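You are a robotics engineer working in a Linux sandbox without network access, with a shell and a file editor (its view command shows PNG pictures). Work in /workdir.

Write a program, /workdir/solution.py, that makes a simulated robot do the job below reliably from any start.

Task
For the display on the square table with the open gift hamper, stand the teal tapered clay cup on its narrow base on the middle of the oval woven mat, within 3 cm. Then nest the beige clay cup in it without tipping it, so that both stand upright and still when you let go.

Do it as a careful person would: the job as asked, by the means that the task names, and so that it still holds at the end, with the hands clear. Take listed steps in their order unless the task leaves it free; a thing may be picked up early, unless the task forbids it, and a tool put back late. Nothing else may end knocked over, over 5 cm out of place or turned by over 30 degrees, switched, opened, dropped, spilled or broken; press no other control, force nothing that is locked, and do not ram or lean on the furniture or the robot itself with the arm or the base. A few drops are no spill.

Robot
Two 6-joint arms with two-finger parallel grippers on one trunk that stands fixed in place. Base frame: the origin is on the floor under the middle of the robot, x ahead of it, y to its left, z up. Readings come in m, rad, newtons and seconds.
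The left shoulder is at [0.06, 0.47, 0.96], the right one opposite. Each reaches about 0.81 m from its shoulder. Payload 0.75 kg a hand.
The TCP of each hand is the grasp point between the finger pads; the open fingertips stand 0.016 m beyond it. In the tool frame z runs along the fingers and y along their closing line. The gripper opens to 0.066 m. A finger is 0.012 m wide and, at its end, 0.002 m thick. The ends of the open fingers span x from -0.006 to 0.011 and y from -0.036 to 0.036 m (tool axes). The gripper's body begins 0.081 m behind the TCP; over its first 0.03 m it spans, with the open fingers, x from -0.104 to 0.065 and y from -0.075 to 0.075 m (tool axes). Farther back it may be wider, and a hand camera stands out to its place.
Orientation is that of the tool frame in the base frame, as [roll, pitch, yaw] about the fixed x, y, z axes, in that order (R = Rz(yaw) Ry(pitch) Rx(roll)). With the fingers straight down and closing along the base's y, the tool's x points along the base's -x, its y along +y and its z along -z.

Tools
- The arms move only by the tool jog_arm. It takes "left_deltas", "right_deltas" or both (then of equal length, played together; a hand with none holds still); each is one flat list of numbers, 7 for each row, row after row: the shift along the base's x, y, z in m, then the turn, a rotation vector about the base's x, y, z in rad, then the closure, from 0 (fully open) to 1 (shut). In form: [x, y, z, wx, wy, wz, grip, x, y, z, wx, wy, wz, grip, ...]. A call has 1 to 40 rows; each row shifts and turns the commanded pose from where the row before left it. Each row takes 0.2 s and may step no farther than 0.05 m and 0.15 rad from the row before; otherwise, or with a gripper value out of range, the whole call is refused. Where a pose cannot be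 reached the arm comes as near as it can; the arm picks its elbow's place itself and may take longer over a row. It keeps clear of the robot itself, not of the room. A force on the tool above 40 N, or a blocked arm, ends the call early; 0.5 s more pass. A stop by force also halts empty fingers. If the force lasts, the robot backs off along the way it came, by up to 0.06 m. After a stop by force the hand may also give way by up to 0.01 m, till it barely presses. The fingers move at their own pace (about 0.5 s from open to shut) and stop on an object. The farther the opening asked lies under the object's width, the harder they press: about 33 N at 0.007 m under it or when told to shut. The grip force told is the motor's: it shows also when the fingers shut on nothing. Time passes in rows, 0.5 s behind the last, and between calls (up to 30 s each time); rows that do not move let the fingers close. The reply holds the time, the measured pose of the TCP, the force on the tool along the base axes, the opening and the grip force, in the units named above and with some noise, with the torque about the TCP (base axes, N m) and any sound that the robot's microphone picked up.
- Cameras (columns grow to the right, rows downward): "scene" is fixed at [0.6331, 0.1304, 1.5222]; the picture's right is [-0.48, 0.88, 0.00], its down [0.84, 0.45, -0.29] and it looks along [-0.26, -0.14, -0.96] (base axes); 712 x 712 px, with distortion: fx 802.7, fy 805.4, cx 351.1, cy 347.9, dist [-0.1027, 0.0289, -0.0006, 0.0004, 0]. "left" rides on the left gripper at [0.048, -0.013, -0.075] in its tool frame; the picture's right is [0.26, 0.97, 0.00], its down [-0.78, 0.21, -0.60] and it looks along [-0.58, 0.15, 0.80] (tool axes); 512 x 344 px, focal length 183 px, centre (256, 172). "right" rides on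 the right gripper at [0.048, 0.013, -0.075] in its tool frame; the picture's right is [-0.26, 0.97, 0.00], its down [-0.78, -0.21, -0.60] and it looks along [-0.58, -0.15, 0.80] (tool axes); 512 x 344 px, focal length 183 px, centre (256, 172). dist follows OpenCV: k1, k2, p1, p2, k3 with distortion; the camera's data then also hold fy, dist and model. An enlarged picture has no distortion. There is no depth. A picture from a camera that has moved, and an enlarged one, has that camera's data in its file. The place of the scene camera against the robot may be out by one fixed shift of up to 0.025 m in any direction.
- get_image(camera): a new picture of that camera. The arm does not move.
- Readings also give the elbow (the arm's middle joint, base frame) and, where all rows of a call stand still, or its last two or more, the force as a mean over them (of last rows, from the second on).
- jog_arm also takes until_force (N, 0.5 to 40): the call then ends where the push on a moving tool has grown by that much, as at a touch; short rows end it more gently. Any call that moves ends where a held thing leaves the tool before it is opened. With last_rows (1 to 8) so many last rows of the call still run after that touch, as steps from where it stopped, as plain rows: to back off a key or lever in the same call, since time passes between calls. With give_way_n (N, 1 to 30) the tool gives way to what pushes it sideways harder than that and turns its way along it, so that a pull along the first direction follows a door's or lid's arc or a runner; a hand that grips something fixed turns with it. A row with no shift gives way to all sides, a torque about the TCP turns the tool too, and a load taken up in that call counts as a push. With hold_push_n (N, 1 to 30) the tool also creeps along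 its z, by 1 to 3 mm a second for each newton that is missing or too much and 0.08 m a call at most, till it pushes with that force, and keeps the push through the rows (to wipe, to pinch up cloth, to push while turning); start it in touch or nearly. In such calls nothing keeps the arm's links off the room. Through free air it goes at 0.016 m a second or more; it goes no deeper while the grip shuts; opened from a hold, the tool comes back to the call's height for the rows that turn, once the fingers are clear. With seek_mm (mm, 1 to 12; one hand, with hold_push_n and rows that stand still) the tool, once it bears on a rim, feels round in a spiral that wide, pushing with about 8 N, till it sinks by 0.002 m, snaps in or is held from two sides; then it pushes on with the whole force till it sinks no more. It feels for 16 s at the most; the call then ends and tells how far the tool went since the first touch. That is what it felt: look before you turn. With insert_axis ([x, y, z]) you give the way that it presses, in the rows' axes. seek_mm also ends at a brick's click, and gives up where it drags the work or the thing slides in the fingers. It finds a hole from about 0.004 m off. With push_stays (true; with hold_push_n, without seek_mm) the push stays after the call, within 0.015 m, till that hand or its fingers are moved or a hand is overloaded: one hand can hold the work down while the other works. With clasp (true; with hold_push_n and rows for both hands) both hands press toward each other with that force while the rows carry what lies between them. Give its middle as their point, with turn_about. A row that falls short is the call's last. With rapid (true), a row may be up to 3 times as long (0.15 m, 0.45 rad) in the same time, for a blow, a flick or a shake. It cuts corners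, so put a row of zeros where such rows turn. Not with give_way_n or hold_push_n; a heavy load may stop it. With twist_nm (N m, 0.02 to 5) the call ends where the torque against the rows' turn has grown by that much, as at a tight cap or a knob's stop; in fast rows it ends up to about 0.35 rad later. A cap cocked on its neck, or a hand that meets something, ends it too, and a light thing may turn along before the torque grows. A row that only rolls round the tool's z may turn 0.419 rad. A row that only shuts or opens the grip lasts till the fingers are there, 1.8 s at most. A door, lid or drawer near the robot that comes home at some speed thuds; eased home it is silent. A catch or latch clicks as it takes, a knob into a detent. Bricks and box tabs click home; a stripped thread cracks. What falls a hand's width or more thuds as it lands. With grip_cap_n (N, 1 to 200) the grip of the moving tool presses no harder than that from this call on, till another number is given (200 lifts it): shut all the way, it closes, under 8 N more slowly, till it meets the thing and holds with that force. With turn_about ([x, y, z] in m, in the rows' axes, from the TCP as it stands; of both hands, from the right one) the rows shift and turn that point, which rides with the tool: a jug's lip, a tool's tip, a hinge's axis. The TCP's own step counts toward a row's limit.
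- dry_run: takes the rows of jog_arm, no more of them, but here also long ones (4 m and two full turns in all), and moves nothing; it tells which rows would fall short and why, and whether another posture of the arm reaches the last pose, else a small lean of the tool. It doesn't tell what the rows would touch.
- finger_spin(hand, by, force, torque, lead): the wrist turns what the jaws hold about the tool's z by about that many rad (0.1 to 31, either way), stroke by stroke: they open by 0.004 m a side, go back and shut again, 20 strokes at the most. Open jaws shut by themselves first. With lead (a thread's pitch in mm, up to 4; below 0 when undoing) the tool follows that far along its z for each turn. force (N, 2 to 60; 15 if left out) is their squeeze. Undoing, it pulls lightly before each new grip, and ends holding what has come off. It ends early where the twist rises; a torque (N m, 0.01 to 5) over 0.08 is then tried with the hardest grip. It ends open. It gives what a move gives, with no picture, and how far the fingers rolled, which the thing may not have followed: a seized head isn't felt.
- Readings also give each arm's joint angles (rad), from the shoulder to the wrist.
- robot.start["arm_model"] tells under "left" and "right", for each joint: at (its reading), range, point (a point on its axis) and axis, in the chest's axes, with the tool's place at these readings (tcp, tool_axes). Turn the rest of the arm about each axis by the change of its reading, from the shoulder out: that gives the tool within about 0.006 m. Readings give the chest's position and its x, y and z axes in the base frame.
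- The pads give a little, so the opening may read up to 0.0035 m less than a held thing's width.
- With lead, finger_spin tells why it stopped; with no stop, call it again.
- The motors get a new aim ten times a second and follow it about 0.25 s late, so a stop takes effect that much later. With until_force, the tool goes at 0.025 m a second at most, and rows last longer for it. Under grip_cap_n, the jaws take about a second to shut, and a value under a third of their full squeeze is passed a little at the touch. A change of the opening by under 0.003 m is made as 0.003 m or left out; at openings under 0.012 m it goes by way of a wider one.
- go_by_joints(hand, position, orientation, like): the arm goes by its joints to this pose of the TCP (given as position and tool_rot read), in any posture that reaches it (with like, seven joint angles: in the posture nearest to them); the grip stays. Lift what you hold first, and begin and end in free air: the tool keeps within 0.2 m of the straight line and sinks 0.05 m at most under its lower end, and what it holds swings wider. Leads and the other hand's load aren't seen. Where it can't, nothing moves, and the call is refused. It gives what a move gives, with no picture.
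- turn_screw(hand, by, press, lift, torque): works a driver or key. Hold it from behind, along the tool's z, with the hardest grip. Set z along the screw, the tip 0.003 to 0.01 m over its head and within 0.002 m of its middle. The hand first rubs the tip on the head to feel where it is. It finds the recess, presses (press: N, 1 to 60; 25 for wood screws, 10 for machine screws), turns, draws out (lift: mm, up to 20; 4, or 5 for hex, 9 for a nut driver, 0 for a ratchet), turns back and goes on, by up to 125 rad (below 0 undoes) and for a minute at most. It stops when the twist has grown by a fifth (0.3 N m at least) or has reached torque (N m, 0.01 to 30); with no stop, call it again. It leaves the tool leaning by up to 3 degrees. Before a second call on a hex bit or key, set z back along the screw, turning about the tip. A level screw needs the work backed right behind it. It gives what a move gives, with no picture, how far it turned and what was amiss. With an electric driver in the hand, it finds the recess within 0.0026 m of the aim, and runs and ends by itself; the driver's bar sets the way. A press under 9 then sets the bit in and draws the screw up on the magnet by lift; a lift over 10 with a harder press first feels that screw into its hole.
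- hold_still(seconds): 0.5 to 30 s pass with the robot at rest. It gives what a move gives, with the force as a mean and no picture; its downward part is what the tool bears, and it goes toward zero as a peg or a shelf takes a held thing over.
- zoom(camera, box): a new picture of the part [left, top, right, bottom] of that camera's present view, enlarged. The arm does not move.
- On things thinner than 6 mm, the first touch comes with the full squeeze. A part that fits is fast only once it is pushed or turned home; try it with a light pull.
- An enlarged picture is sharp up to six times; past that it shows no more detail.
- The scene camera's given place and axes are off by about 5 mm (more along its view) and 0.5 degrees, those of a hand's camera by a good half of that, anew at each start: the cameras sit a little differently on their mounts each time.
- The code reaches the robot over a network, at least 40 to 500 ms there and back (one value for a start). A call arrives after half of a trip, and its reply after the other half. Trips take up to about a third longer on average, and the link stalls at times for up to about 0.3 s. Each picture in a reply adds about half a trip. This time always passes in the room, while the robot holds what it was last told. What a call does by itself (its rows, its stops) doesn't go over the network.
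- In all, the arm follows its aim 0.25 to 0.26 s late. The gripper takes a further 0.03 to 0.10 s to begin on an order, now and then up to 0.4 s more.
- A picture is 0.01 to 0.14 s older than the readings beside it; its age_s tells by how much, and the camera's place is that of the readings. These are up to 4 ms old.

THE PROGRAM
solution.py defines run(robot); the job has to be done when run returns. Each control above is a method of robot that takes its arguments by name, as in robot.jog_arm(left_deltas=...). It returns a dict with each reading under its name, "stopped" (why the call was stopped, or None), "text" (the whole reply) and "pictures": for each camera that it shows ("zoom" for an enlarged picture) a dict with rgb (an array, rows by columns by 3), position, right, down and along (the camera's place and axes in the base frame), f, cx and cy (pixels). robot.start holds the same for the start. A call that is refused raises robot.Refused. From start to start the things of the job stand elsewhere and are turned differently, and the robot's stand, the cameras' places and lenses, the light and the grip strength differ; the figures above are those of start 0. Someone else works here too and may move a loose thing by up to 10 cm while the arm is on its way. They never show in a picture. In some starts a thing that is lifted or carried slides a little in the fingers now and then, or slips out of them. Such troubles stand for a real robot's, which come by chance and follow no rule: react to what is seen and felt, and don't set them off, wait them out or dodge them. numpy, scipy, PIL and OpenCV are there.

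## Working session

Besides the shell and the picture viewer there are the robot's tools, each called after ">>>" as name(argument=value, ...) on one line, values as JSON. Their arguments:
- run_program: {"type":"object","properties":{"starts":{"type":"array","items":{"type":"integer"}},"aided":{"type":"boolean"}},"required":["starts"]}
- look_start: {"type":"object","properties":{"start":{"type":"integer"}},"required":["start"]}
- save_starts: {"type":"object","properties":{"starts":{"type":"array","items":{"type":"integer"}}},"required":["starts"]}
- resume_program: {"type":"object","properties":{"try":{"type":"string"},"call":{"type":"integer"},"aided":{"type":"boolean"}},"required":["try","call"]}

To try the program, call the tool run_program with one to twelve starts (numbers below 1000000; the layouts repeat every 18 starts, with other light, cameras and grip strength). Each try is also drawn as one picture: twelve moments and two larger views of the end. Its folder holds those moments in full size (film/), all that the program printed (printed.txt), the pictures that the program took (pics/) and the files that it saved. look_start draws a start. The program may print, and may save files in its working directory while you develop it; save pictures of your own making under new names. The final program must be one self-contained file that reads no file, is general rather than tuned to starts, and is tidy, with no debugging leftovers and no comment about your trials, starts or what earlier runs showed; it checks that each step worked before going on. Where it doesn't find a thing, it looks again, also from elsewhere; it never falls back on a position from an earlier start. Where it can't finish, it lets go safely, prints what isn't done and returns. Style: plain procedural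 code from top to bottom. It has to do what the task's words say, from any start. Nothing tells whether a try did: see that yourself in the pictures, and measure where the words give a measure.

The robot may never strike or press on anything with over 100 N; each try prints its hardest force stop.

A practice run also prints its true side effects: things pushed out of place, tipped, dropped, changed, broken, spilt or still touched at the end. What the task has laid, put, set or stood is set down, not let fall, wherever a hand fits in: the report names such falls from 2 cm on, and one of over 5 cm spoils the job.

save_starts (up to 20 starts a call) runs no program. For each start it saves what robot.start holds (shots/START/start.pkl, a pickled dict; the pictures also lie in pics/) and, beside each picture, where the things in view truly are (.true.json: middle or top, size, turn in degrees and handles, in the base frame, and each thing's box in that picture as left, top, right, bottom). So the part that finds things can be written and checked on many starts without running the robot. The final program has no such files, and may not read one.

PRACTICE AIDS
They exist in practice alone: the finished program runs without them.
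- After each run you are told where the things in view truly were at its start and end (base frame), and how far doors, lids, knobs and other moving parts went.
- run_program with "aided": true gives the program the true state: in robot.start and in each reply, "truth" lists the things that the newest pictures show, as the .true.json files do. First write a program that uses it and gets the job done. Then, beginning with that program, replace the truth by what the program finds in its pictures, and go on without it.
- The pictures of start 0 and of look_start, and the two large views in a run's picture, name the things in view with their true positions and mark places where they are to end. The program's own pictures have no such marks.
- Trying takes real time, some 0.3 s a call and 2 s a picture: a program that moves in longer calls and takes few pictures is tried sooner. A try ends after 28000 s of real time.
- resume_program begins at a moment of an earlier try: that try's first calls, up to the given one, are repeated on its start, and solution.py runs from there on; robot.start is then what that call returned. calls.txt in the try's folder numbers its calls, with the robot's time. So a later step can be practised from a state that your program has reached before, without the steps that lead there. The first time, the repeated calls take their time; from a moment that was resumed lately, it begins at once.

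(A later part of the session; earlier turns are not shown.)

>>> run_program(starts=[18,23,30,31,32,33,34,35,36,37,38,39], aided=true)

```text
start 18: the program ran to its end; ended at 167 s after 136 calls; force stops 0; side effects: none; picture: runs/018_start18/film.png
truly, at the start (base frame, m): clay cup middle [0.587, 0.177, 0.661], turned -135.0 degrees; oval woven mat middle [0.443, 0.007, 0.623], turned -135.0 degrees; clay cup middle [0.487, -0.17, 0.661], turned 137.0 degrees; agarbatti stick middle [0.393, -0.081, 0.712], turned -135.0 degrees; incense box middle [0.552, -0.233, 0.737], turned -143.0 degrees; snack jar middle [0.645, 0.097, 0.717], turned -170.0 degrees; incense holder middle [0.387, -0.087, 0.641], turned -135.0 degrees; snack jar middle [0.614, -0.106, 0.726], turned -146.0 degrees; snack jar middle [0.631, 0.021, 0.718], turned -162.0 degrees; snack jar middle [0.709, 0.063, 0.736], turned -178.0 degrees; incense box middle [0.699, -0.004, 0.756], turned -115.0 degrees; spice jar middle [0.67, -0.059, 0.725], turned -154.0 degrees
truly, at the end (base frame, m): clay cup middle [0.447, 0.01, 0.667], turned -154.0 degrees; oval woven mat middle [0.443, 0.007, 0.623], turned -135.0 degrees; clay cup middle [0.447, 0.01, 0.701], turned 98.0 degrees; agarbatti stick middle [0.393, -0.08, 0.712], turned -135.0 degrees
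Done: the cups stand nested on the middle of the mat.
S teal:l21 d+1 S beige:r21 in45(44 t2,2 y-12) rel44/4°(45 t0,4 y-13) #107 slide+7 in41(42 t1,2 y6) rel33/0°(34 t0,0 y0) S rise 34.0/1.0°(34 t0,0 y0) | 167s 136 calls cpu 29

start 23: the program ran to its end; ended at 177 s after 125 calls; force stops 0; side effects: none; picture: runs/018_start23/film.png
truly, at the start (base frame, m): clay cup middle [0.59, 0.189, 0.661], turned -27.0 degrees; oval woven mat middle [0.452, -0.002, 0.623], turned -135.0 degrees; clay cup middle [0.497, -0.18, 0.661], turned 27.0 degrees; agarbatti stick middle [0.402, -0.09, 0.712], turned -135.0 degrees; incense box middle [0.561, -0.243, 0.737], turned -143.0 degrees; snack jar middle [0.623, -0.115, 0.726], turned -146.0 degrees; incense holder middle [0.396, -0.096, 0.641], turned -135.0 degrees; snack jar middle [0.64, 0.011, 0.718], turned -162.0 degrees; spice jar middle [0.679, -0.068, 0.725], turned -154.0 degrees; snack jar middle [0.654, 0.088, 0.717], turned -170.0 degrees; incense box middle [0.708, -0.013, 0.756], turned -115.0 degrees; hamper insert middle [0.666, -0.025, 0.654], turned -102.0 degrees; snack jar middle [0.718, 0.054, 0.736], turned -178.0 degrees; hamper lid middle [0.781, -0.049, 0.763], turned -102.0 degrees; hamper box middle [0.692, -0.03, 0.672], turned -102.0 degrees
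truly, at the end (base frame, m): clay cup middle [0.461, -0.002, 0.667], turned -18.0 degrees; oval woven mat middle [0.452, -0.002, 0.623], turned -135.0 degrees; clay cup middle [0.461, -0.002, 0.702], turned 18.0 degrees; agarbatti stick middle [0.403, -0.09, 0.712], turned -135.0 degrees; incense holder middle [0.396, -0.096, 0.641], turned -135.0 degrees
Done: the cups stand nested on the middle of the mat.
S teal:l28 d+6 S beige:r-7 in47(44 t1,2 y-14) rel46/3°(45 t0,3 y-14) in38(35 t1,1 y0) rel35/2°(35 t0,1 y0) S rise 33.0/1.1°(35 t0,1 y0) | 177s 125 calls cpu 30

start 30: the program ran to its end; ended at 182 s after 121 calls; force stops 0; side effects: none; picture: runs/018_start30/film.png
truly, at the start (base frame, m): clay cup middle [0.571, 0.192, 0.661], turned -135.0 degrees; oval woven mat middle [0.427, 0.023, 0.623], turned -135.0 degrees; clay cup middle [0.453, -0.169, 0.661], turned -130.0 degrees; agarbatti stick middle [0.378, -0.065, 0.712], turned -135.0 degrees; incense box middle [0.536, -0.218, 0.737], turned -143.0 degrees; snack jar middle [0.598, -0.09, 0.726], turned -146.0 degrees; incense holder middle [0.371, -0.071, 0.641], turned -135.0 degrees; spice jar middle [0.654, -0.044, 0.725], turned -154.0 degrees; snack jar middle [0.615, 0.036, 0.718], turned -162.0 degrees; incense box middle [0.683, 0.012, 0.756], turned -115.0 degrees; hamper insert middle [0.641, 0.0, 0.654], turned -102.0 degrees; snack jar middle [0.629, 0.113, 0.717], turned -170.0 degrees; hamper box middle [0.668, -0.006, 0.672], turned -102.0 degrees; hamper lid middle [0.756, -0.024, 0.763], turned -102.0 degrees; snack jar middle [0.694, 0.079, 0.736], turned -178.0 degrees; display table middle [0.578, -0.044, 0.31], turned -135.0 degrees
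truly, at the end (base frame, m): clay cup middle [0.434, 0.025, 0.667], turned -145.0 degrees; oval woven mat middle [0.427, 0.023, 0.623], turned -135.0 degrees; clay cup middle [0.434, 0.025, 0.702], turned -109.0 degrees; agarbatti stick middle [0.378, -0.065, 0.712], turned -135.0 degrees
Done: the cups stand nested on the middle of the mat.
S teal:l21 d+8 S beige:r-14 in43(44 t1,2 y12) rel44/2°(45 t0,3 y12) #103 slide-7 in40(42 t2,3 y-5) rel34/2°(35 t0,2 y0) S rise 33.0/2.5°(35 t0,2 y0) | 182s 121 calls cpu 27

start 31: the program ran to its end; ended at 161 s after 127 calls; force stops 0; side effects: none; picture: runs/018_start31/film.png
truly, at the start (base frame, m): clay cup middle [0.579, 0.226, 0.661], turned -135.0 degrees; oval woven mat middle [0.435, 0.056, 0.623], turned -135.0 degrees; clay cup middle [0.45, -0.146, 0.661], turned 124.0 degrees; agarbatti stick middle [0.385, -0.032, 0.712], turned -135.0 degrees; snack jar middle [0.637, 0.146, 0.717], turned -170.0 degrees; snack jar middle [0.623, 0.069, 0.718], turned -162.0 degrees; incense holder middle [0.379, -0.038, 0.641], turned -135.0 degrees; snack jar middle [0.701, 0.112, 0.736], turned -178.0 degrees; incense box middle [0.544, -0.185, 0.737], turned -143.0 degrees; incense box middle [0.691, 0.045, 0.756], turned -115.0 degrees; snack jar middle [0.606, -0.057, 0.726], turned -146.0 degrees; spice jar middle [0.662, -0.011, 0.725], turned -154.0 degrees; hamper insert middle [0.649, 0.033, 0.654], turned -102.0 degrees; hamper box middle [0.675, 0.028, 0.672], turned -102.0 degrees; hamper lid middle [0.764, 0.009, 0.763], turned -102.0 degrees
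truly, at the end (base frame, m): clay cup middle [0.438, 0.054, 0.667], turned -140.0 degrees; oval woven mat middle [0.435, 0.056, 0.623], turned -135.0 degrees; clay cup middle [0.438, 0.054, 0.701], turned 148.0 degrees; agarbatti stick middle [0.385, -0.032, 0.712], turned -135.0 degrees; incense holder middle [0.379, -0.038, 0.641], turned -135.0 degrees
Done: the cups stand nested on the middle of the mat.
S teal:l14 d+3 S beige:r-14 in45(44 t1,1 y11) rel44/3°(44 t0,2 y11) in39(40 t2,3 y-4) rel33/1°(34 t0,0 y0) S rise None/0.7°(34 t0,0 y0) rise 33.5/0.9°(34 t0,0 y0) | 161s 127 calls cpu 28

start 32: the program ran to its end; ended at 120 s after 92 calls; force stops 0; side effects: none; picture: runs/018_start32/film.png
truly, at the start (base frame, m): clay cup middle [0.576, 0.223, 0.661], turned 54.0 degrees; oval woven mat middle [0.426, 0.024, 0.623], turned -135.0 degrees; clay cup middle [0.462, -0.148, 0.661], turned -45.0 degrees; agarbatti stick middle [0.376, -0.064, 0.712], turned -135.0 degrees; incense box middle [0.535, -0.216, 0.737], turned -143.0 degrees; incense holder middle [0.37, -0.07, 0.641], turned -135.0 degrees; snack jar middle [0.597, -0.089, 0.726], turned -146.0 degrees; snack jar middle [0.614, 0.038, 0.718], turned -162.0 degrees; spice jar middle [0.653, -0.042, 0.725], turned -154.0 degrees; snack jar middle [0.628, 0.114, 0.717], turned -170.0 degrees; incense box middle [0.682, 0.013, 0.756], turned -115.0 degrees
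truly, at the end (base frame, m): clay cup middle [0.433, 0.03, 0.667], turned 37.0 degrees; oval woven mat middle [0.426, 0.024, 0.623], turned -135.0 degrees; clay cup middle [0.433, 0.03, 0.703], turned -107.0 degrees; agarbatti stick middle [0.376, -0.064, 0.712], turned -135.0 degrees
Done: the cups stand nested on the middle of the mat.
S teal:l14 #28 slide-7 d+1 S beige:r21 in41(40 t2,2 y4) rel34/2°(36 t0,3 y0) S rise 34.0/2.7°(36 t0,3 y0) | 120s 92 calls cpu 25

start 33: the program ran to its end; ended at 186 s after 129 calls; force stops 0; side effects: none; picture: runs/018_start33/film.png
truly, at the start (base frame, m): clay cup middle [0.555, 0.197, 0.661], turned 34.0 degrees; oval woven mat middle [0.431, 0.019, 0.623], turned -135.0 degrees; clay cup middle [0.461, -0.17, 0.661], turned 94.0 degrees; agarbatti stick middle [0.381, -0.069, 0.712], turned -135.0 degrees; snack jar middle [0.633, 0.109, 0.717], turned -170.0 degrees; incense box middle [0.54, -0.221, 0.737], turned -143.0 degrees; snack jar middle [0.619, 0.033, 0.718], turned -162.0 degrees; incense holder middle [0.375, -0.075, 0.641], turned -135.0 degrees; snack jar middle [0.697, 0.075, 0.736], turned -178.0 degrees; snack jar middle [0.602, -0.094, 0.726], turned -146.0 degrees; incense box middle [0.687, 0.008, 0.756], turned -115.0 degrees; spice jar middle [0.658, -0.047, 0.725], turned -154.0 degrees; hamper insert middle [0.645, -0.004, 0.654], turned -102.0 degrees; hamper box middle [0.671, -0.009, 0.672], turned -102.0 degrees; hamper lid middle [0.76, -0.028, 0.763], turned -102.0 degrees
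truly, at the end (base frame, m): clay cup middle [0.444, 0.016, 0.667], turned 15.0 degrees; oval woven mat middle [0.431, 0.019, 0.623], turned -135.0 degrees; clay cup middle [0.444, 0.016, 0.702], turned 87.0 degrees; agarbatti stick middle [0.381, -0.069, 0.712], turned -135.0 degrees; incense holder middle [0.375, -0.075, 0.641], turned -135.0 degrees
Done: the cups stand nested on the middle of the mat.
S teal:l21 d-1 S beige:r-7 in44(45 t0,1 y13) rel44/1°(45 t0,1 y13) in41(41 t1,1 y-5) rel34/1°(35 t0,2 y0) S rise 34.5/1.7°(35 t0,2 y0) | 186s 129 calls cpu 29

start 34: the program ran to its end; ended at 129 s after 95 calls; force stops 0; side effects: chai cup broken; chai cup was dropped, not set down; picture: runs/018_start34/film.png
truly, at the start (base frame, m): clay cup middle [0.621, 0.197, 0.661], turned -135.0 degrees; oval woven mat middle [0.477, 0.027, 0.623], turned -135.0 degrees; clay cup middle [0.491, -0.177, 0.661], turned -49.0 degrees; agarbatti stick middle [0.427, -0.061, 0.712], turned -135.0 degrees; incense box middle [0.586, -0.213, 0.737], turned -143.0 degrees; incense holder middle [0.421, -0.067, 0.641], turned -135.0 degrees; snack jar middle [0.648, -0.086, 0.726], turned -146.0 degrees; snack jar middle [0.665, 0.041, 0.718], turned -162.0 degrees; spice jar middle [0.704, -0.039, 0.725], turned -154.0 degrees; snack jar middle [0.679, 0.117, 0.717], turned -170.0 degrees; incense box middle [0.733, 0.016, 0.756], turned -115.0 degrees; snack jar middle [0.743, 0.083, 0.736], turned -178.0 degrees; hamper insert middle [0.691, 0.004, 0.654], turned -102.0 degrees; hamper box middle [0.717, -0.001, 0.672], turned -102.0 degrees; hamper lid middle [0.806, -0.02, 0.763], turned -102.0 degrees
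truly, at the end (base frame, m): clay cup middle [-164.825, -174.065, -59.994], turned -113.0 degrees; oval woven mat middle [0.477, 0.027, 0.623], turned -135.0 degrees; clay cup middle [0.491, -0.177, 0.661], turned -49.0 degrees; agarbatti stick middle [0.427, -0.061, 0.712], turned -135.0 degrees
Not done: not found: teal
S teal:l28 #24!stopped in row 6 (left hand): the held thing left  S S S | 129s 95 calls cpu 36

start 35: the program ran to its end; ended at 211 s after 201 calls; force stops 1, the hardest at 40 N; side effects: none; picture: runs/018_start35/film.png
truly, at the start (base frame, m): clay cup middle [0.625, 0.205, 0.661], turned 30.0 degrees; oval woven mat middle [0.496, 0.024, 0.623], turned -135.0 degrees; clay cup middle [0.527, -0.16, 0.661], turned 33.0 degrees; agarbatti stick middle [0.447, -0.064, 0.712], turned -135.0 degrees; incense holder middle [0.441, -0.07, 0.641], turned -135.0 degrees; snack jar middle [0.699, 0.114, 0.717], turned -170.0 degrees; incense box middle [0.605, -0.216, 0.737], turned -143.0 degrees; snack jar middle [0.684, 0.038, 0.718], turned -162.0 degrees; snack jar middle [0.668, -0.089, 0.726], turned -146.0 degrees; snack jar middle [0.763, 0.08, 0.736], turned -178.0 degrees
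truly, at the end (base frame, m): clay cup middle [0.503, 0.023, 0.667], turned 36.0 degrees; oval woven mat middle [0.497, 0.024, 0.623], turned -135.0 degrees; clay cup middle [0.503, 0.023, 0.702], turned 0.0 degrees; agarbatti stick middle [0.447, -0.064, 0.712], turned -135.0 degrees
Done: the cups stand nested on the middle of the mat.
S teal:l28 d+3 S beige:r35 in44(45 t2,1 y-18) rel43/3°(45 t0,3 y-18) in42(44 t1,2 y-14) rel43/3°(45 t0,3 y-14) #123!stopped in row 1 (right hand): the force on the to in43(44 t2,1 y-11) rel43/3°(44 t0,3 y-11) in40(39 t1,1 y-3) rel34/1°(35 t0,1 y0) S rise None/0.8°(35 t0,1 y0) rise 34.0/1.5°(35 t0,1 y0) | 210s 201 calls cpu 31

start 36: the program ran to its end; ended at 219 s after 200 calls; force stops 0; side effects: none; picture: runs/018_start36/film.png
truly, at the start (base frame, m): clay cup middle [0.587, 0.177, 0.661], turned -135.0 degrees; oval woven mat middle [0.443, 0.007, 0.623], turned -135.0 degrees; clay cup middle [0.486, -0.17, 0.661], turned 137.0 degrees; agarbatti stick middle [0.393, -0.081, 0.712], turned -135.0 degrees; incense box middle [0.552, -0.233, 0.737], turned -143.0 degrees; snack jar middle [0.614, -0.106, 0.726], turned -146.0 degrees; incense holder middle [0.387, -0.087, 0.641], turned -135.0 degrees; spice jar middle [0.67, -0.059, 0.725], turned -154.0 degrees; snack jar middle [0.631, 0.021, 0.718], turned -162.0 degrees; snack jar middle [0.645, 0.097, 0.717], turned -170.0 degrees; incense box middle [0.699, -0.004, 0.756], turned -115.0 degrees; snack jar middle [0.709, 0.063, 0.736], turned -178.0 degrees; hamper insert middle [0.657, -0.016, 0.654], turned -102.0 degrees; hamper lid middle [0.772, -0.04, 0.763], turned -102.0 degrees; hamper box middle [0.683, -0.021, 0.672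], turned -102.0 degrees
truly, at the end (base frame, m): clay cup middle [0.45, 0.013, 0.667], turned -144.0 degrees; oval woven mat middle [0.443, 0.007, 0.623], turned -135.0 degrees; clay cup middle [0.45, 0.013, 0.701], turned 108.0 degrees; agarbatti stick middle [0.393, -0.08, 0.712], turned -135.0 degrees
Done: the cups stand nested on the middle of the mat.
S teal:l28 d-2 S beige:r21 in42(44 t0,1 y-10) rel42/1°(44 t0,2 y-10) in44(44 t1,1 y12) rel44/2°(44 t0,2 y12) in44(45 t2,2 y-15) rel44/3°(45 t0,4 y-14) in39(40 t1,2 y0) rel32/1°(34 t0,1 y0) S rise 34.0/1.2°(34 t0,1 y0) | 219s 200 calls cpu 32

start 37: the program ran to its end; ended at 137 s after 97 calls; force stops 0; side effects: none; picture: runs/018_start37/film.png
truly, at the start (base frame, m): clay cup middle [0.62, 0.214, 0.661], turned -135.0 degrees; oval woven mat middle [0.476, 0.045, 0.623], turned -135.0 degrees; clay cup middle [0.496, -0.158, 0.661], turned -49.0 degrees; agarbatti stick middle [0.426, -0.043, 0.712], turned -135.0 degrees; snack jar middle [0.678, 0.135, 0.717], turned -170.0 degrees; snack jar middle [0.664, 0.058, 0.718], turned -162.0 degrees; incense holder middle [0.42, -0.05, 0.641], turned -135.0 degrees; incense box middle [0.585, -0.196, 0.737], turned -143.0 degrees; snack jar middle [0.742, 0.101, 0.736], turned -178.0 degrees; snack jar middle [0.647, -0.068, 0.726], turned -146.0 degrees; incense box middle [0.732, 0.033, 0.756], turned -115.0 degrees; spice jar middle [0.703, -0.022, 0.725], turned -154.0 degrees; hamper insert middle [0.69, 0.022, 0.654], turned -102.0 degrees; hamper box middle [0.716, 0.016, 0.672], turned -102.0 degrees
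truly, at the end (base frame, m): clay cup middle [0.484, 0.054, 0.667], turned -155.0 degrees; oval woven mat middle [0.476, 0.045, 0.623], turned -135.0 degrees; clay cup middle [0.485, 0.054, 0.703], turned -83.0 degrees; agarbatti stick middle [0.426, -0.043, 0.712], turned -135.0 degrees
Done: the cups stand nested on the middle of the mat.
S teal:l21 d+2 S beige:r35 in40(36 t3,1 y-1) rel39/3°(36 t0,4 y0) S rise 35.5/3.4°(36 t0,4 y0) | 137s 97 calls cpu 26

start 38: the program ran to its end; ended at 223 s after 129 calls; force stops 0; side effects: chai cup tipped; picture: runs/018_start38/film.png
truly, at the start (base frame, m): clay cup middle [0.573, 0.22, 0.661], turned -135.0 degrees; oval woven mat middle [0.429, 0.05, 0.623], turned -135.0 degrees; clay cup middle [0.458, -0.145, 0.661], turned -142.0 degrees; agarbatti stick middle [0.38, -0.037, 0.712], turned -135.0 degrees; incense box middle [0.538, -0.19, 0.737], turned -143.0 degrees; incense holder middle [0.373, -0.044, 0.641], turned -135.0 degrees; snack jar middle [0.601, -0.062, 0.726], turned -146.0 degrees; snack jar middle [0.631, 0.141, 0.717], turned -170.0 degrees; snack jar middle [0.617, 0.064, 0.718], turned -162.0 degrees; spice jar middle [0.656, -0.016, 0.725], turned -154.0 degrees; snack jar middle [0.696, 0.106, 0.736], turned -178.0 degrees; incense box middle [0.686, 0.039, 0.756], turned -115.0 degrees; hamper insert middle [0.643, 0.028, 0.654], turned -102.0 degrees
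truly, at the end (base frame, m): clay cup middle [0.43, 0.047, 0.667], turned -144.0 degrees; oval woven mat middle [0.429, 0.05, 0.623], turned -135.0 degrees; clay cup middle [0.491, -0.063, 0.652], turned -118.0 degrees; agarbatti stick middle [0.38, -0.037, 0.712], turned -135.0 degrees; incense holder middle [0.373, -0.044, 0.641], turned -135.0 degrees
Not done: not found: beige
S teal:l21 #22 slide-16 d+0 S beige:r35 #58!stopped in row 6 (right hand): the held thing left S S S | 223s 129 calls cpu 48

start 39: the program ran to its end; ended at 213 s after 165 calls; force stops 0; side effects: none; picture: runs/018_start39/film.png
truly, at the start (base frame, m): clay cup middle [0.54, -0.492, 0.661], turned -180.0 degrees; oval woven mat middle [0.318, -0.51, 0.623], turned 180.0 degrees; clay cup middle [0.203, -0.674, 0.661], turned 9.0 degrees; agarbatti stick middle [0.221, -0.537, 0.712], turned -180.0 degrees; snack jar middle [0.46, -0.633, 0.718], turned 153.0 degrees; snack jar middle [0.525, -0.589, 0.717], turned 145.0 degrees; snack jar middle [0.359, -0.711, 0.726], turned 169.0 degrees; incense box middle [0.491, -0.699, 0.756], turned -160.0 degrees; incense holder middle [0.212, -0.537, 0.641], turned 180.0 degrees; snack jar middle [0.546, -0.659, 0.736], turned 137.0 degrees; spice jar middle [0.432, -0.718, 0.725], turned 161.0 degrees; hamper insert middle [0.453, -0.677, 0.654], turned -147.0 degrees; incense box middle [0.225, -0.757, 0.737], turned 172.0 degrees; hamper box middle [0.468, -0.7, 0.672], turned -147.0 degrees; hamper lid middle [0.517, -0.776, 0.763], turned -147.0 degrees
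truly, at the end (base frame, m): clay cup middle [0.316, -0.521, 0.667], turned 151.0 degrees; oval woven mat middle [0.318, -0.511, 0.623], turned 180.0 degrees; clay cup middle [0.316, -0.522, 0.703], turned 7.0 degrees; agarbatti stick middle [0.221, -0.538, 0.712], turned -180.0 degrees
Done: the cups stand nested on the middle of the mat.
S teal:r21 #26 slide-15 d-4 S beige:r-7 in44(44 t1,3 y10) rel45/4°(44 t0,3 y10) in44(43 t5,5 y-9) rel45/0°(44 t0,1 y-9) in44(45 t4,5 y-18) rel46/2°(45 t0,2 y-18) in38(35 t2,3 y0) rel38/3°(36 t0,4 y0) S rise 34.5/3.6°(36 t0,4 y0) | 213s 165 calls cpu 29
```

```bash
cd /workdir && for r in 018_start34 018_start38; do echo == $r; grep -n -B14 -A6 "held thing left" runs/$r/log.txt | cut -c1-260 | head -40; done; for r in 014_start15 014_start17 017_start22; do echo == $r; grep -B5 -A3 "held thing left" runs/$r/log.txt | cut -c1-260 | head -11; done
```

```text
== 018_start34
28-    look turn [-0.2  0.1 -0.1] (150) => skew [ 3.5 -4.1 -3.6] shift [-11. -11.  -3.]
29-    spot teal near rim [0.6158 0.1952 0.7036] moved [-0.7  0.6 -1.4] tilt [0.8 0.9] val 0.96 seen 0.81 sharp 1.15 tint 0.47
30-#17 27.3s l 2 rows d=[ -2.   1. -26.] -> [0.5953, 0.1922, 0.6994] err [-0.  0. -0.] deg [-0. -0.  0.] F [-16.2, 5.4, 8.8] w 0.0440/0N 
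31-#18 get_image left [0.621, 0.197, 0.661] t0 y-135 [0.491, -0.177, 0.661] t0 y-49
32-    look turn [-0.   0.6 -0. ] (108) => skew [ 3.5 -3.8 -3.6] shift [-11. -11.  -3.]
33-    spot teal near rim [0.6164 0.1948 0.7033] moved [ 0.6 -0.4 -0.3] tilt [0.7 0.8] val 0.81 seen 0.66 sharp 1.08 tint 0.33
34-  ** teal:l28
35-#19 28.8s l 1 rows d=[ 1. -0. -5.] -> [0.5965, 0.1918, 0.6944] err [ 0.  0. -0.] deg [-0.  0.  0.] F [-17.3, 6.4, 8.5] w 0.0440/0N 
36-#20 30.0s l 2 rows d=[0. 0. 0.] -> [0.5972, 0.1915, 0.6938] err [ 1. -0. -1.] deg [-0. -0. -0.] F [-5.2, 1.3, 5.1] w 0.0048/33N 
37-#21 31.4s l 4 rows d=[ 0. -0. 60.] -> [0.5926, 0.1941, 0.7264] err [ -5.   3. -27.] deg [1. 2. 0.] F [19.8, -7.1, -12.7] w 0.0046/33N 
38-#22 32.6s l 3 rows d=[ 5. -3. 27.] -> [0.5957, 0.1923, 0.7524] err [-2.  1. -1.] deg [ 0.  1. -0.] F [16.8, -6.2, -11.2] w 0.0046/33N 
39-#23 get_image left [0.621, 0.199, 0.722] t4 y-133 [0.491, -0.177, 0.661] t0 y-49
40-    look turn [ 0.1 -0.1  0.2] (191) => skew [ 3.6 -3.9 -3.5] shift [-11. -11.  -6.]
41-    spot teal held rim [0.6136 0.1958 0.7593] moved [-1.6  0.4 -0.1] tilt [ 2.3 -2.2] val 0.45 seen 0.37 sharp 1.07 tint 0.40
42:#24 35.6s l 8 rows d=[-72. -84.   3.] -> [0.5483, 0.1358, 0.7601] err [25. 28.  4.] deg [-0.  0.  3.] F [-6.9, 3.6, 0.8] w 0.0000/26N stopped in row 6 (left hand): the held thing left the tool; the commanded pose is now the measured one heard: crash
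43:  ** #24!stopped in row 6 (left hand): the held thing left 
44-#25 36.9s l 2 rows d=[0. 0. 0.] -> [0.5484, 0.1358, 0.7602] err [0. 0. 0.] deg [-0.  0.  0.] F [-1.0, -0.3, 0.6] w 0.0300/0N 
45-#26 38.3s l 4 rows d=[-0.  0. 50.] -> [0.5455, 0.1379, 0.791] err [ -3.   2. -19.] deg [ 1.  1. -0.] F [4.0, -2.0, -7.8] w 0.0300/0N 
46-#27 39.3s l 2 rows d=[ 3. -2. 19.] -> [0.5483, 0.1354, 0.809] err [ 0. -0. -1.] deg [0. 0. 0.] F [3.7, -1.9, -8.4] w 0.0300/0N 
47-#28 40.6s l 2 rows d=[0. 0. 0.] -> [0.5487, 0.1356, 0.8096] err [0. 0. 1.] deg [ 0. -0. -0.] F [1.6, -0.5, -7.8] w 0.0440/0N 
48-#29 45.9s l 23 rows d=[-412.   48.  171.] -> [0.1441, 0.1793, 0.9996] err [ 8. -5. 19.] deg [ 0. -2. -1.] F [1.8, -1.8, -8.1] w 0.0440/0N 
49-#30 get_image scene [-164.825, -174.065, -59.994] t82 y-113 [0.491, -0.177, 0.661] t0 y-49
== 018_start38
89-    look turn [-0.2  0.6 -0.1] (192) => skew [-0.3  1.6 -4.1] shift [  0. -24.   1.]
90-    spot beige near rim [ 0.4579 -0.1638  0.7073] moved [ 0.8  0.5 -0.4] tilt [-0.9  0.2] val 0.98 seen 0.82 sharp 1.09 tint 0.59
91-#51 94.6s r 3 rows d=[  2.   1. -28.] -> [0.4231, -0.1368, 0.6988] err [-1. -1. -0.] deg [-0.  0. -0.] F [-9.5, -7.0, 9.4] w 0.0439/0N 
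92-#52 get_image right [0.43, 0.047, 0.667] t0 y-144 [0.458, -0.145, 0.661] t0 y-142
93-    look turn [-0.5  0.3  0.2] (160) => skew [-0.6  1.8 -4. ] shift [  0. -24.   1.]
94-    spot beige near rim [ 0.4583 -0.1633  0.7058] moved [ 0.4  0.5 -1.5] tilt [-1.   0.4] val 0.75 seen 0.64 sharp 0.93 tint 0.74
95-  ** beige:r35
96-#53 96.9s r 1 rows d=[ 1.  1. -6.] -> [0.4249, -0.1357, 0.6924] err [ 1. -0. -0.] deg [-0. -0.  0.] F [-10.7, -5.9, 9.8] w 0.0439/0N 
97-#54 98.4s r 2 rows d=[0. 0. 0.] -> [0.4254, -0.1355, 0.6921] err [ 1.  0. -0.] deg [ 0. -0. -0.] F [-7.1, -5.2, 8.4] w 0.0058/33N 
98-#55 99.7s r 2 rows d=[ 0.  0. 28.] -> [0.4218, -0.1378, 0.7024] err [ -4.  -2. -18.] deg [-1.  1.  0.] F [10.1, 7.1, -14.8] w 0.0058/33N 
99-#56 101.0s r 2 rows d=[ 4.  2. 18.] -> [0.4259, -0.1344, 0.7206] err [0. 1. 0.] deg [ 0.  1. -0.] F [11.4, 6.8, -14.0] w 0.0058/33N 
100-#57 get_image right [0.43, 0.047, 0.667] t0 y-144 [0.458, -0.144, 0.692] t5 y-143
101-    look turn [-0.1  0.  -0. ] (148) => skew [-0.7  1.8 -4. ] shift [  0. -24.  -4.]
102-    spot beige held rim [ 0.457  -0.1621  0.7294] moved [-1.8  0.5  0.2] tilt [-0.5 -2.4] val 0.47 seen 0.33 sharp 0.90 tint 0.69
103:#58 104.7s r 8 rows d=[ 27. 111.  85.] -> [0.4445, -0.0568, 0.7767] err [ -9. -34. -29.] deg [-1.  0.  5.] F [-3.1, -0.6, 1.0] w 0.0000/25N stopped in row 6 (right hand): the held thing left the tool; the commanded pose is now the measured one
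104:  ** #58!stopped in row 6 (right hand): the held thing left
105-#59 106.2s r 2 rows d=[0. 0. 0.] -> [0.4445, -0.0561, 0.7773] err [0. 1. 1.] deg [ 0. -0.  0.] F [2.0, 1.9, 0.8] w 0.0301/0N 
106-#60 107.9s r 4 rows d=[ 0. -1. 49.] -> [0.4408, -0.0618, 0.808] err [ -4.  -5. -19.] deg [-2.  2. -0.] F [-3.3, -1.9, -8.8] w 0.0301/0N 
107-#61 109.2s r 2 rows d=[ 4.  5. 19.] -> [0.445, -0.0573, 0.824] err [ 1. -0. -3.] deg [-0.  1.  0.] F [-2.2, -2.0, -7.4] w 0.0301/0N 
108-#62 110.8s r 2 rows d=[0. 0. 0.] -> [0.4455, -0.0567, 0.8252] err [1. 1. 1.] deg [ 0. -0.  0.] F [-2.0, -0.6, -9.7] w 0.0439/0N 
109-#63 115.6s r 20 rows d=[-309. -127.  156.] -> [0.1419, -0.1802, 0.9984] err [ 5.  4. 17.] deg [ 0. -2.  1.] F [0.3, 0.1, -9.1] w 0.0439/0N 
110-#64 get_image scene [0.43, 0.047, 0.667] t0 y-144 [0.491, -0.063, 0.652] t76 y-118
== 014_start15
#29 get_image left [0.497, 0.102, 0.671] t3 y35 [0.461, -0.17, 0.661] t0 y94
    look turn [ 0.2 -0.3  0.6] (118) => skew [ 0.1 -2.3 -1.3] shift [-9. 13. -2.]
  ** #29 no-teal-held
  ** #29 slide-23
    spot teal slid rim [0.4878 0.1193 0.7119] moved [  0.2  -1.9 -23.3] tilt [4.2 1.4] val 0.60 seen 0.61 sharp 0.99 tint 0.54
#30 44.2s l 8 rows d=[-63. -89.  21.] -> [0.4355, 0.0573, 0.7418] err [-1.  4. -4.] deg [1. 1. 0.] F [-3.5, 3.1, 0.5] w 0.0000/26N stopped in row 8 (left hand): the held thing left the tool; the commanded pose is now the measured one
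  ** #30!stopped in row 8 (left hand): the held thing left 
#31 45.4s l 2 rows d=[0. 0. 0.] -> [0.4358, 0.0576, 0.7419] err [0. 0. 0.] deg [ 0. -0. -0.] F [-1.8, 3.3, 0.0] w 0.0300/0N 
#32 46.8s l 4 rows d=[-0. -0. 50.] -> [0.4332, 0.0608, 0.7751] err [ -2.   3. -17.] deg [ 1.  1. -0.] F [3.8, -6.1, -8.3] w 0.0300/0N 
#33 47.8s l 2 rows d=[ 2. -4. 17.] -> [0.4341, 0.0571, 0.7904] err [-1. -0. -1.] deg [0. 1. 0.] F [2.4, -3.3, -6.6] w 0.0300/0N 
== 014_start17
#55 78.3s r 2 rows d=[ 0.  0. 28.] -> [0.4847, -0.1575, 0.6936] err [ -6.  -4. -22.] deg [-1.  1. -0.] F [11.2, 7.2, -14.9] w 0.0059/20N 
#56 79.3s r 2 rows d=[ 6.  4. 22.] -> [0.4906, -0.1537, 0.7148] err [-0.  0. -1.] deg [-0.  0.  0.] F [10.3, 6.6, -14.0] w 0.0059/20N 
#57 get_image right [0.501, 0.024, 0.667] t0 y4 [0.525, -0.16, 0.69] t4 y32
    look turn [ 0.1 -0.2 -0. ] (155) => skew [ 0.6 -0.6  1.8] shift [8. 7. 1.]
    spot beige held rim [ 0.5294 -0.1542  0.7269] moved [-2.   0.4 -0.7] tilt [-0.4 -1.4] val 0.49 seen 0.34 sharp 0.96 tint 0.78
#58 82.4s r 8 rows d=[ 28. 105.  87.] -> [0.5157, -0.0773, 0.7783] err [ -3. -29. -23.] deg [-1. -0.  3.] F [0.4, -1.0, 0.3] w 0.0000/16N stopped in row 7 (right hand): the held thing left the tool; the commanded pose is now the measured one
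  ** #58!stopped in row 7 (right hand): the held thing left
#59 83.6s r 2 rows d=[0. 0. 0.] -> [0.5154, -0.0771, 0.7785] err [-0.  0.  0.] deg [0. 0. 0.] F [-5.0, -1.8, 0.9] w 0.0301/0N 
#60 85.0s r 4 rows d=[ 0. -0. 50.] -> [0.5126, -0.0809, 0.8084] err [ -3.  -4. -20.] deg [-1.  2. -0.] F [-0.1, -0.3, -9.6] w 0.0301/0N 
#61 86.0s r 2 rows d=[ 3.  4. 20.] -> [0.5159, -0.0768, 0.8274] err [ 0.  1. -1.] deg [-0.  0.  0.] F [1.3, 0.3, -9.6] w 0.0301/0N 
== 017_start22
#25 37.6s l 3 rows d=[ 4. -3. 25.] -> [0.5932, 0.1781, 0.7493] err [-1.  1. -4.] deg [ 0.  1. -0.] F [7.0, -6.1, -11.5] w 0.0061/33N 
#26 get_image left [0.599, 0.16, 0.719] t6 y62 [0.498, -0.202, 0.661] t0 y-127
    look turn [-0.  -0.  -0.5] (156) => skew [1.4 3.2 1.3] shift [-17.  15.  -5.]
#26 no-teal-held
    spot teal slid rim [0.5784 0.1649 0.7583] moved [3.1 6.7 1.1] tilt [-5.6  0.5] val 0.51 seen 0.36 sharp 1.19 tint 0.29
#27 40.8s l 8 rows d=[-55. -97.   6.] -> [0.5651, 0.1163, 0.7734] err [27. 36. 19.] deg [-1. -1.  3.] F [-3.8, 2.3, 0.1] w 0.0000/26N stopped in row 5 (left hand): the held thing left the tool; the commanded pose is now the measured one
  ** #27!stopped in row 5 (left hand): the held thing left 
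#28 42.0s l 2 rows d=[0. 0. 0.] -> [0.5649, 0.1161, 0.7733] err [-0. -0. -0.] deg [-0.  0.  0.] F [-6.8, 4.9, 0.8] w 0.0301/0N 
#29 43.4s l 4 rows d=[ 0.  0. 50.] -> [0.5612, 0.1199, 0.8032] err [ -4.   4. -20.] deg [1. 1. 0.] F [1.1, -0.5, -8.9] w 0.0301/0N 
#30 44.3s l 2 rows d=[ 4. -4. 20.] -> [0.5659, 0.1166, 0.823] err [ 1.  0. -0.] deg [ 0.  0. -0.] F [2.5, -3.6, -6.5] w 0.0301/0N 
```

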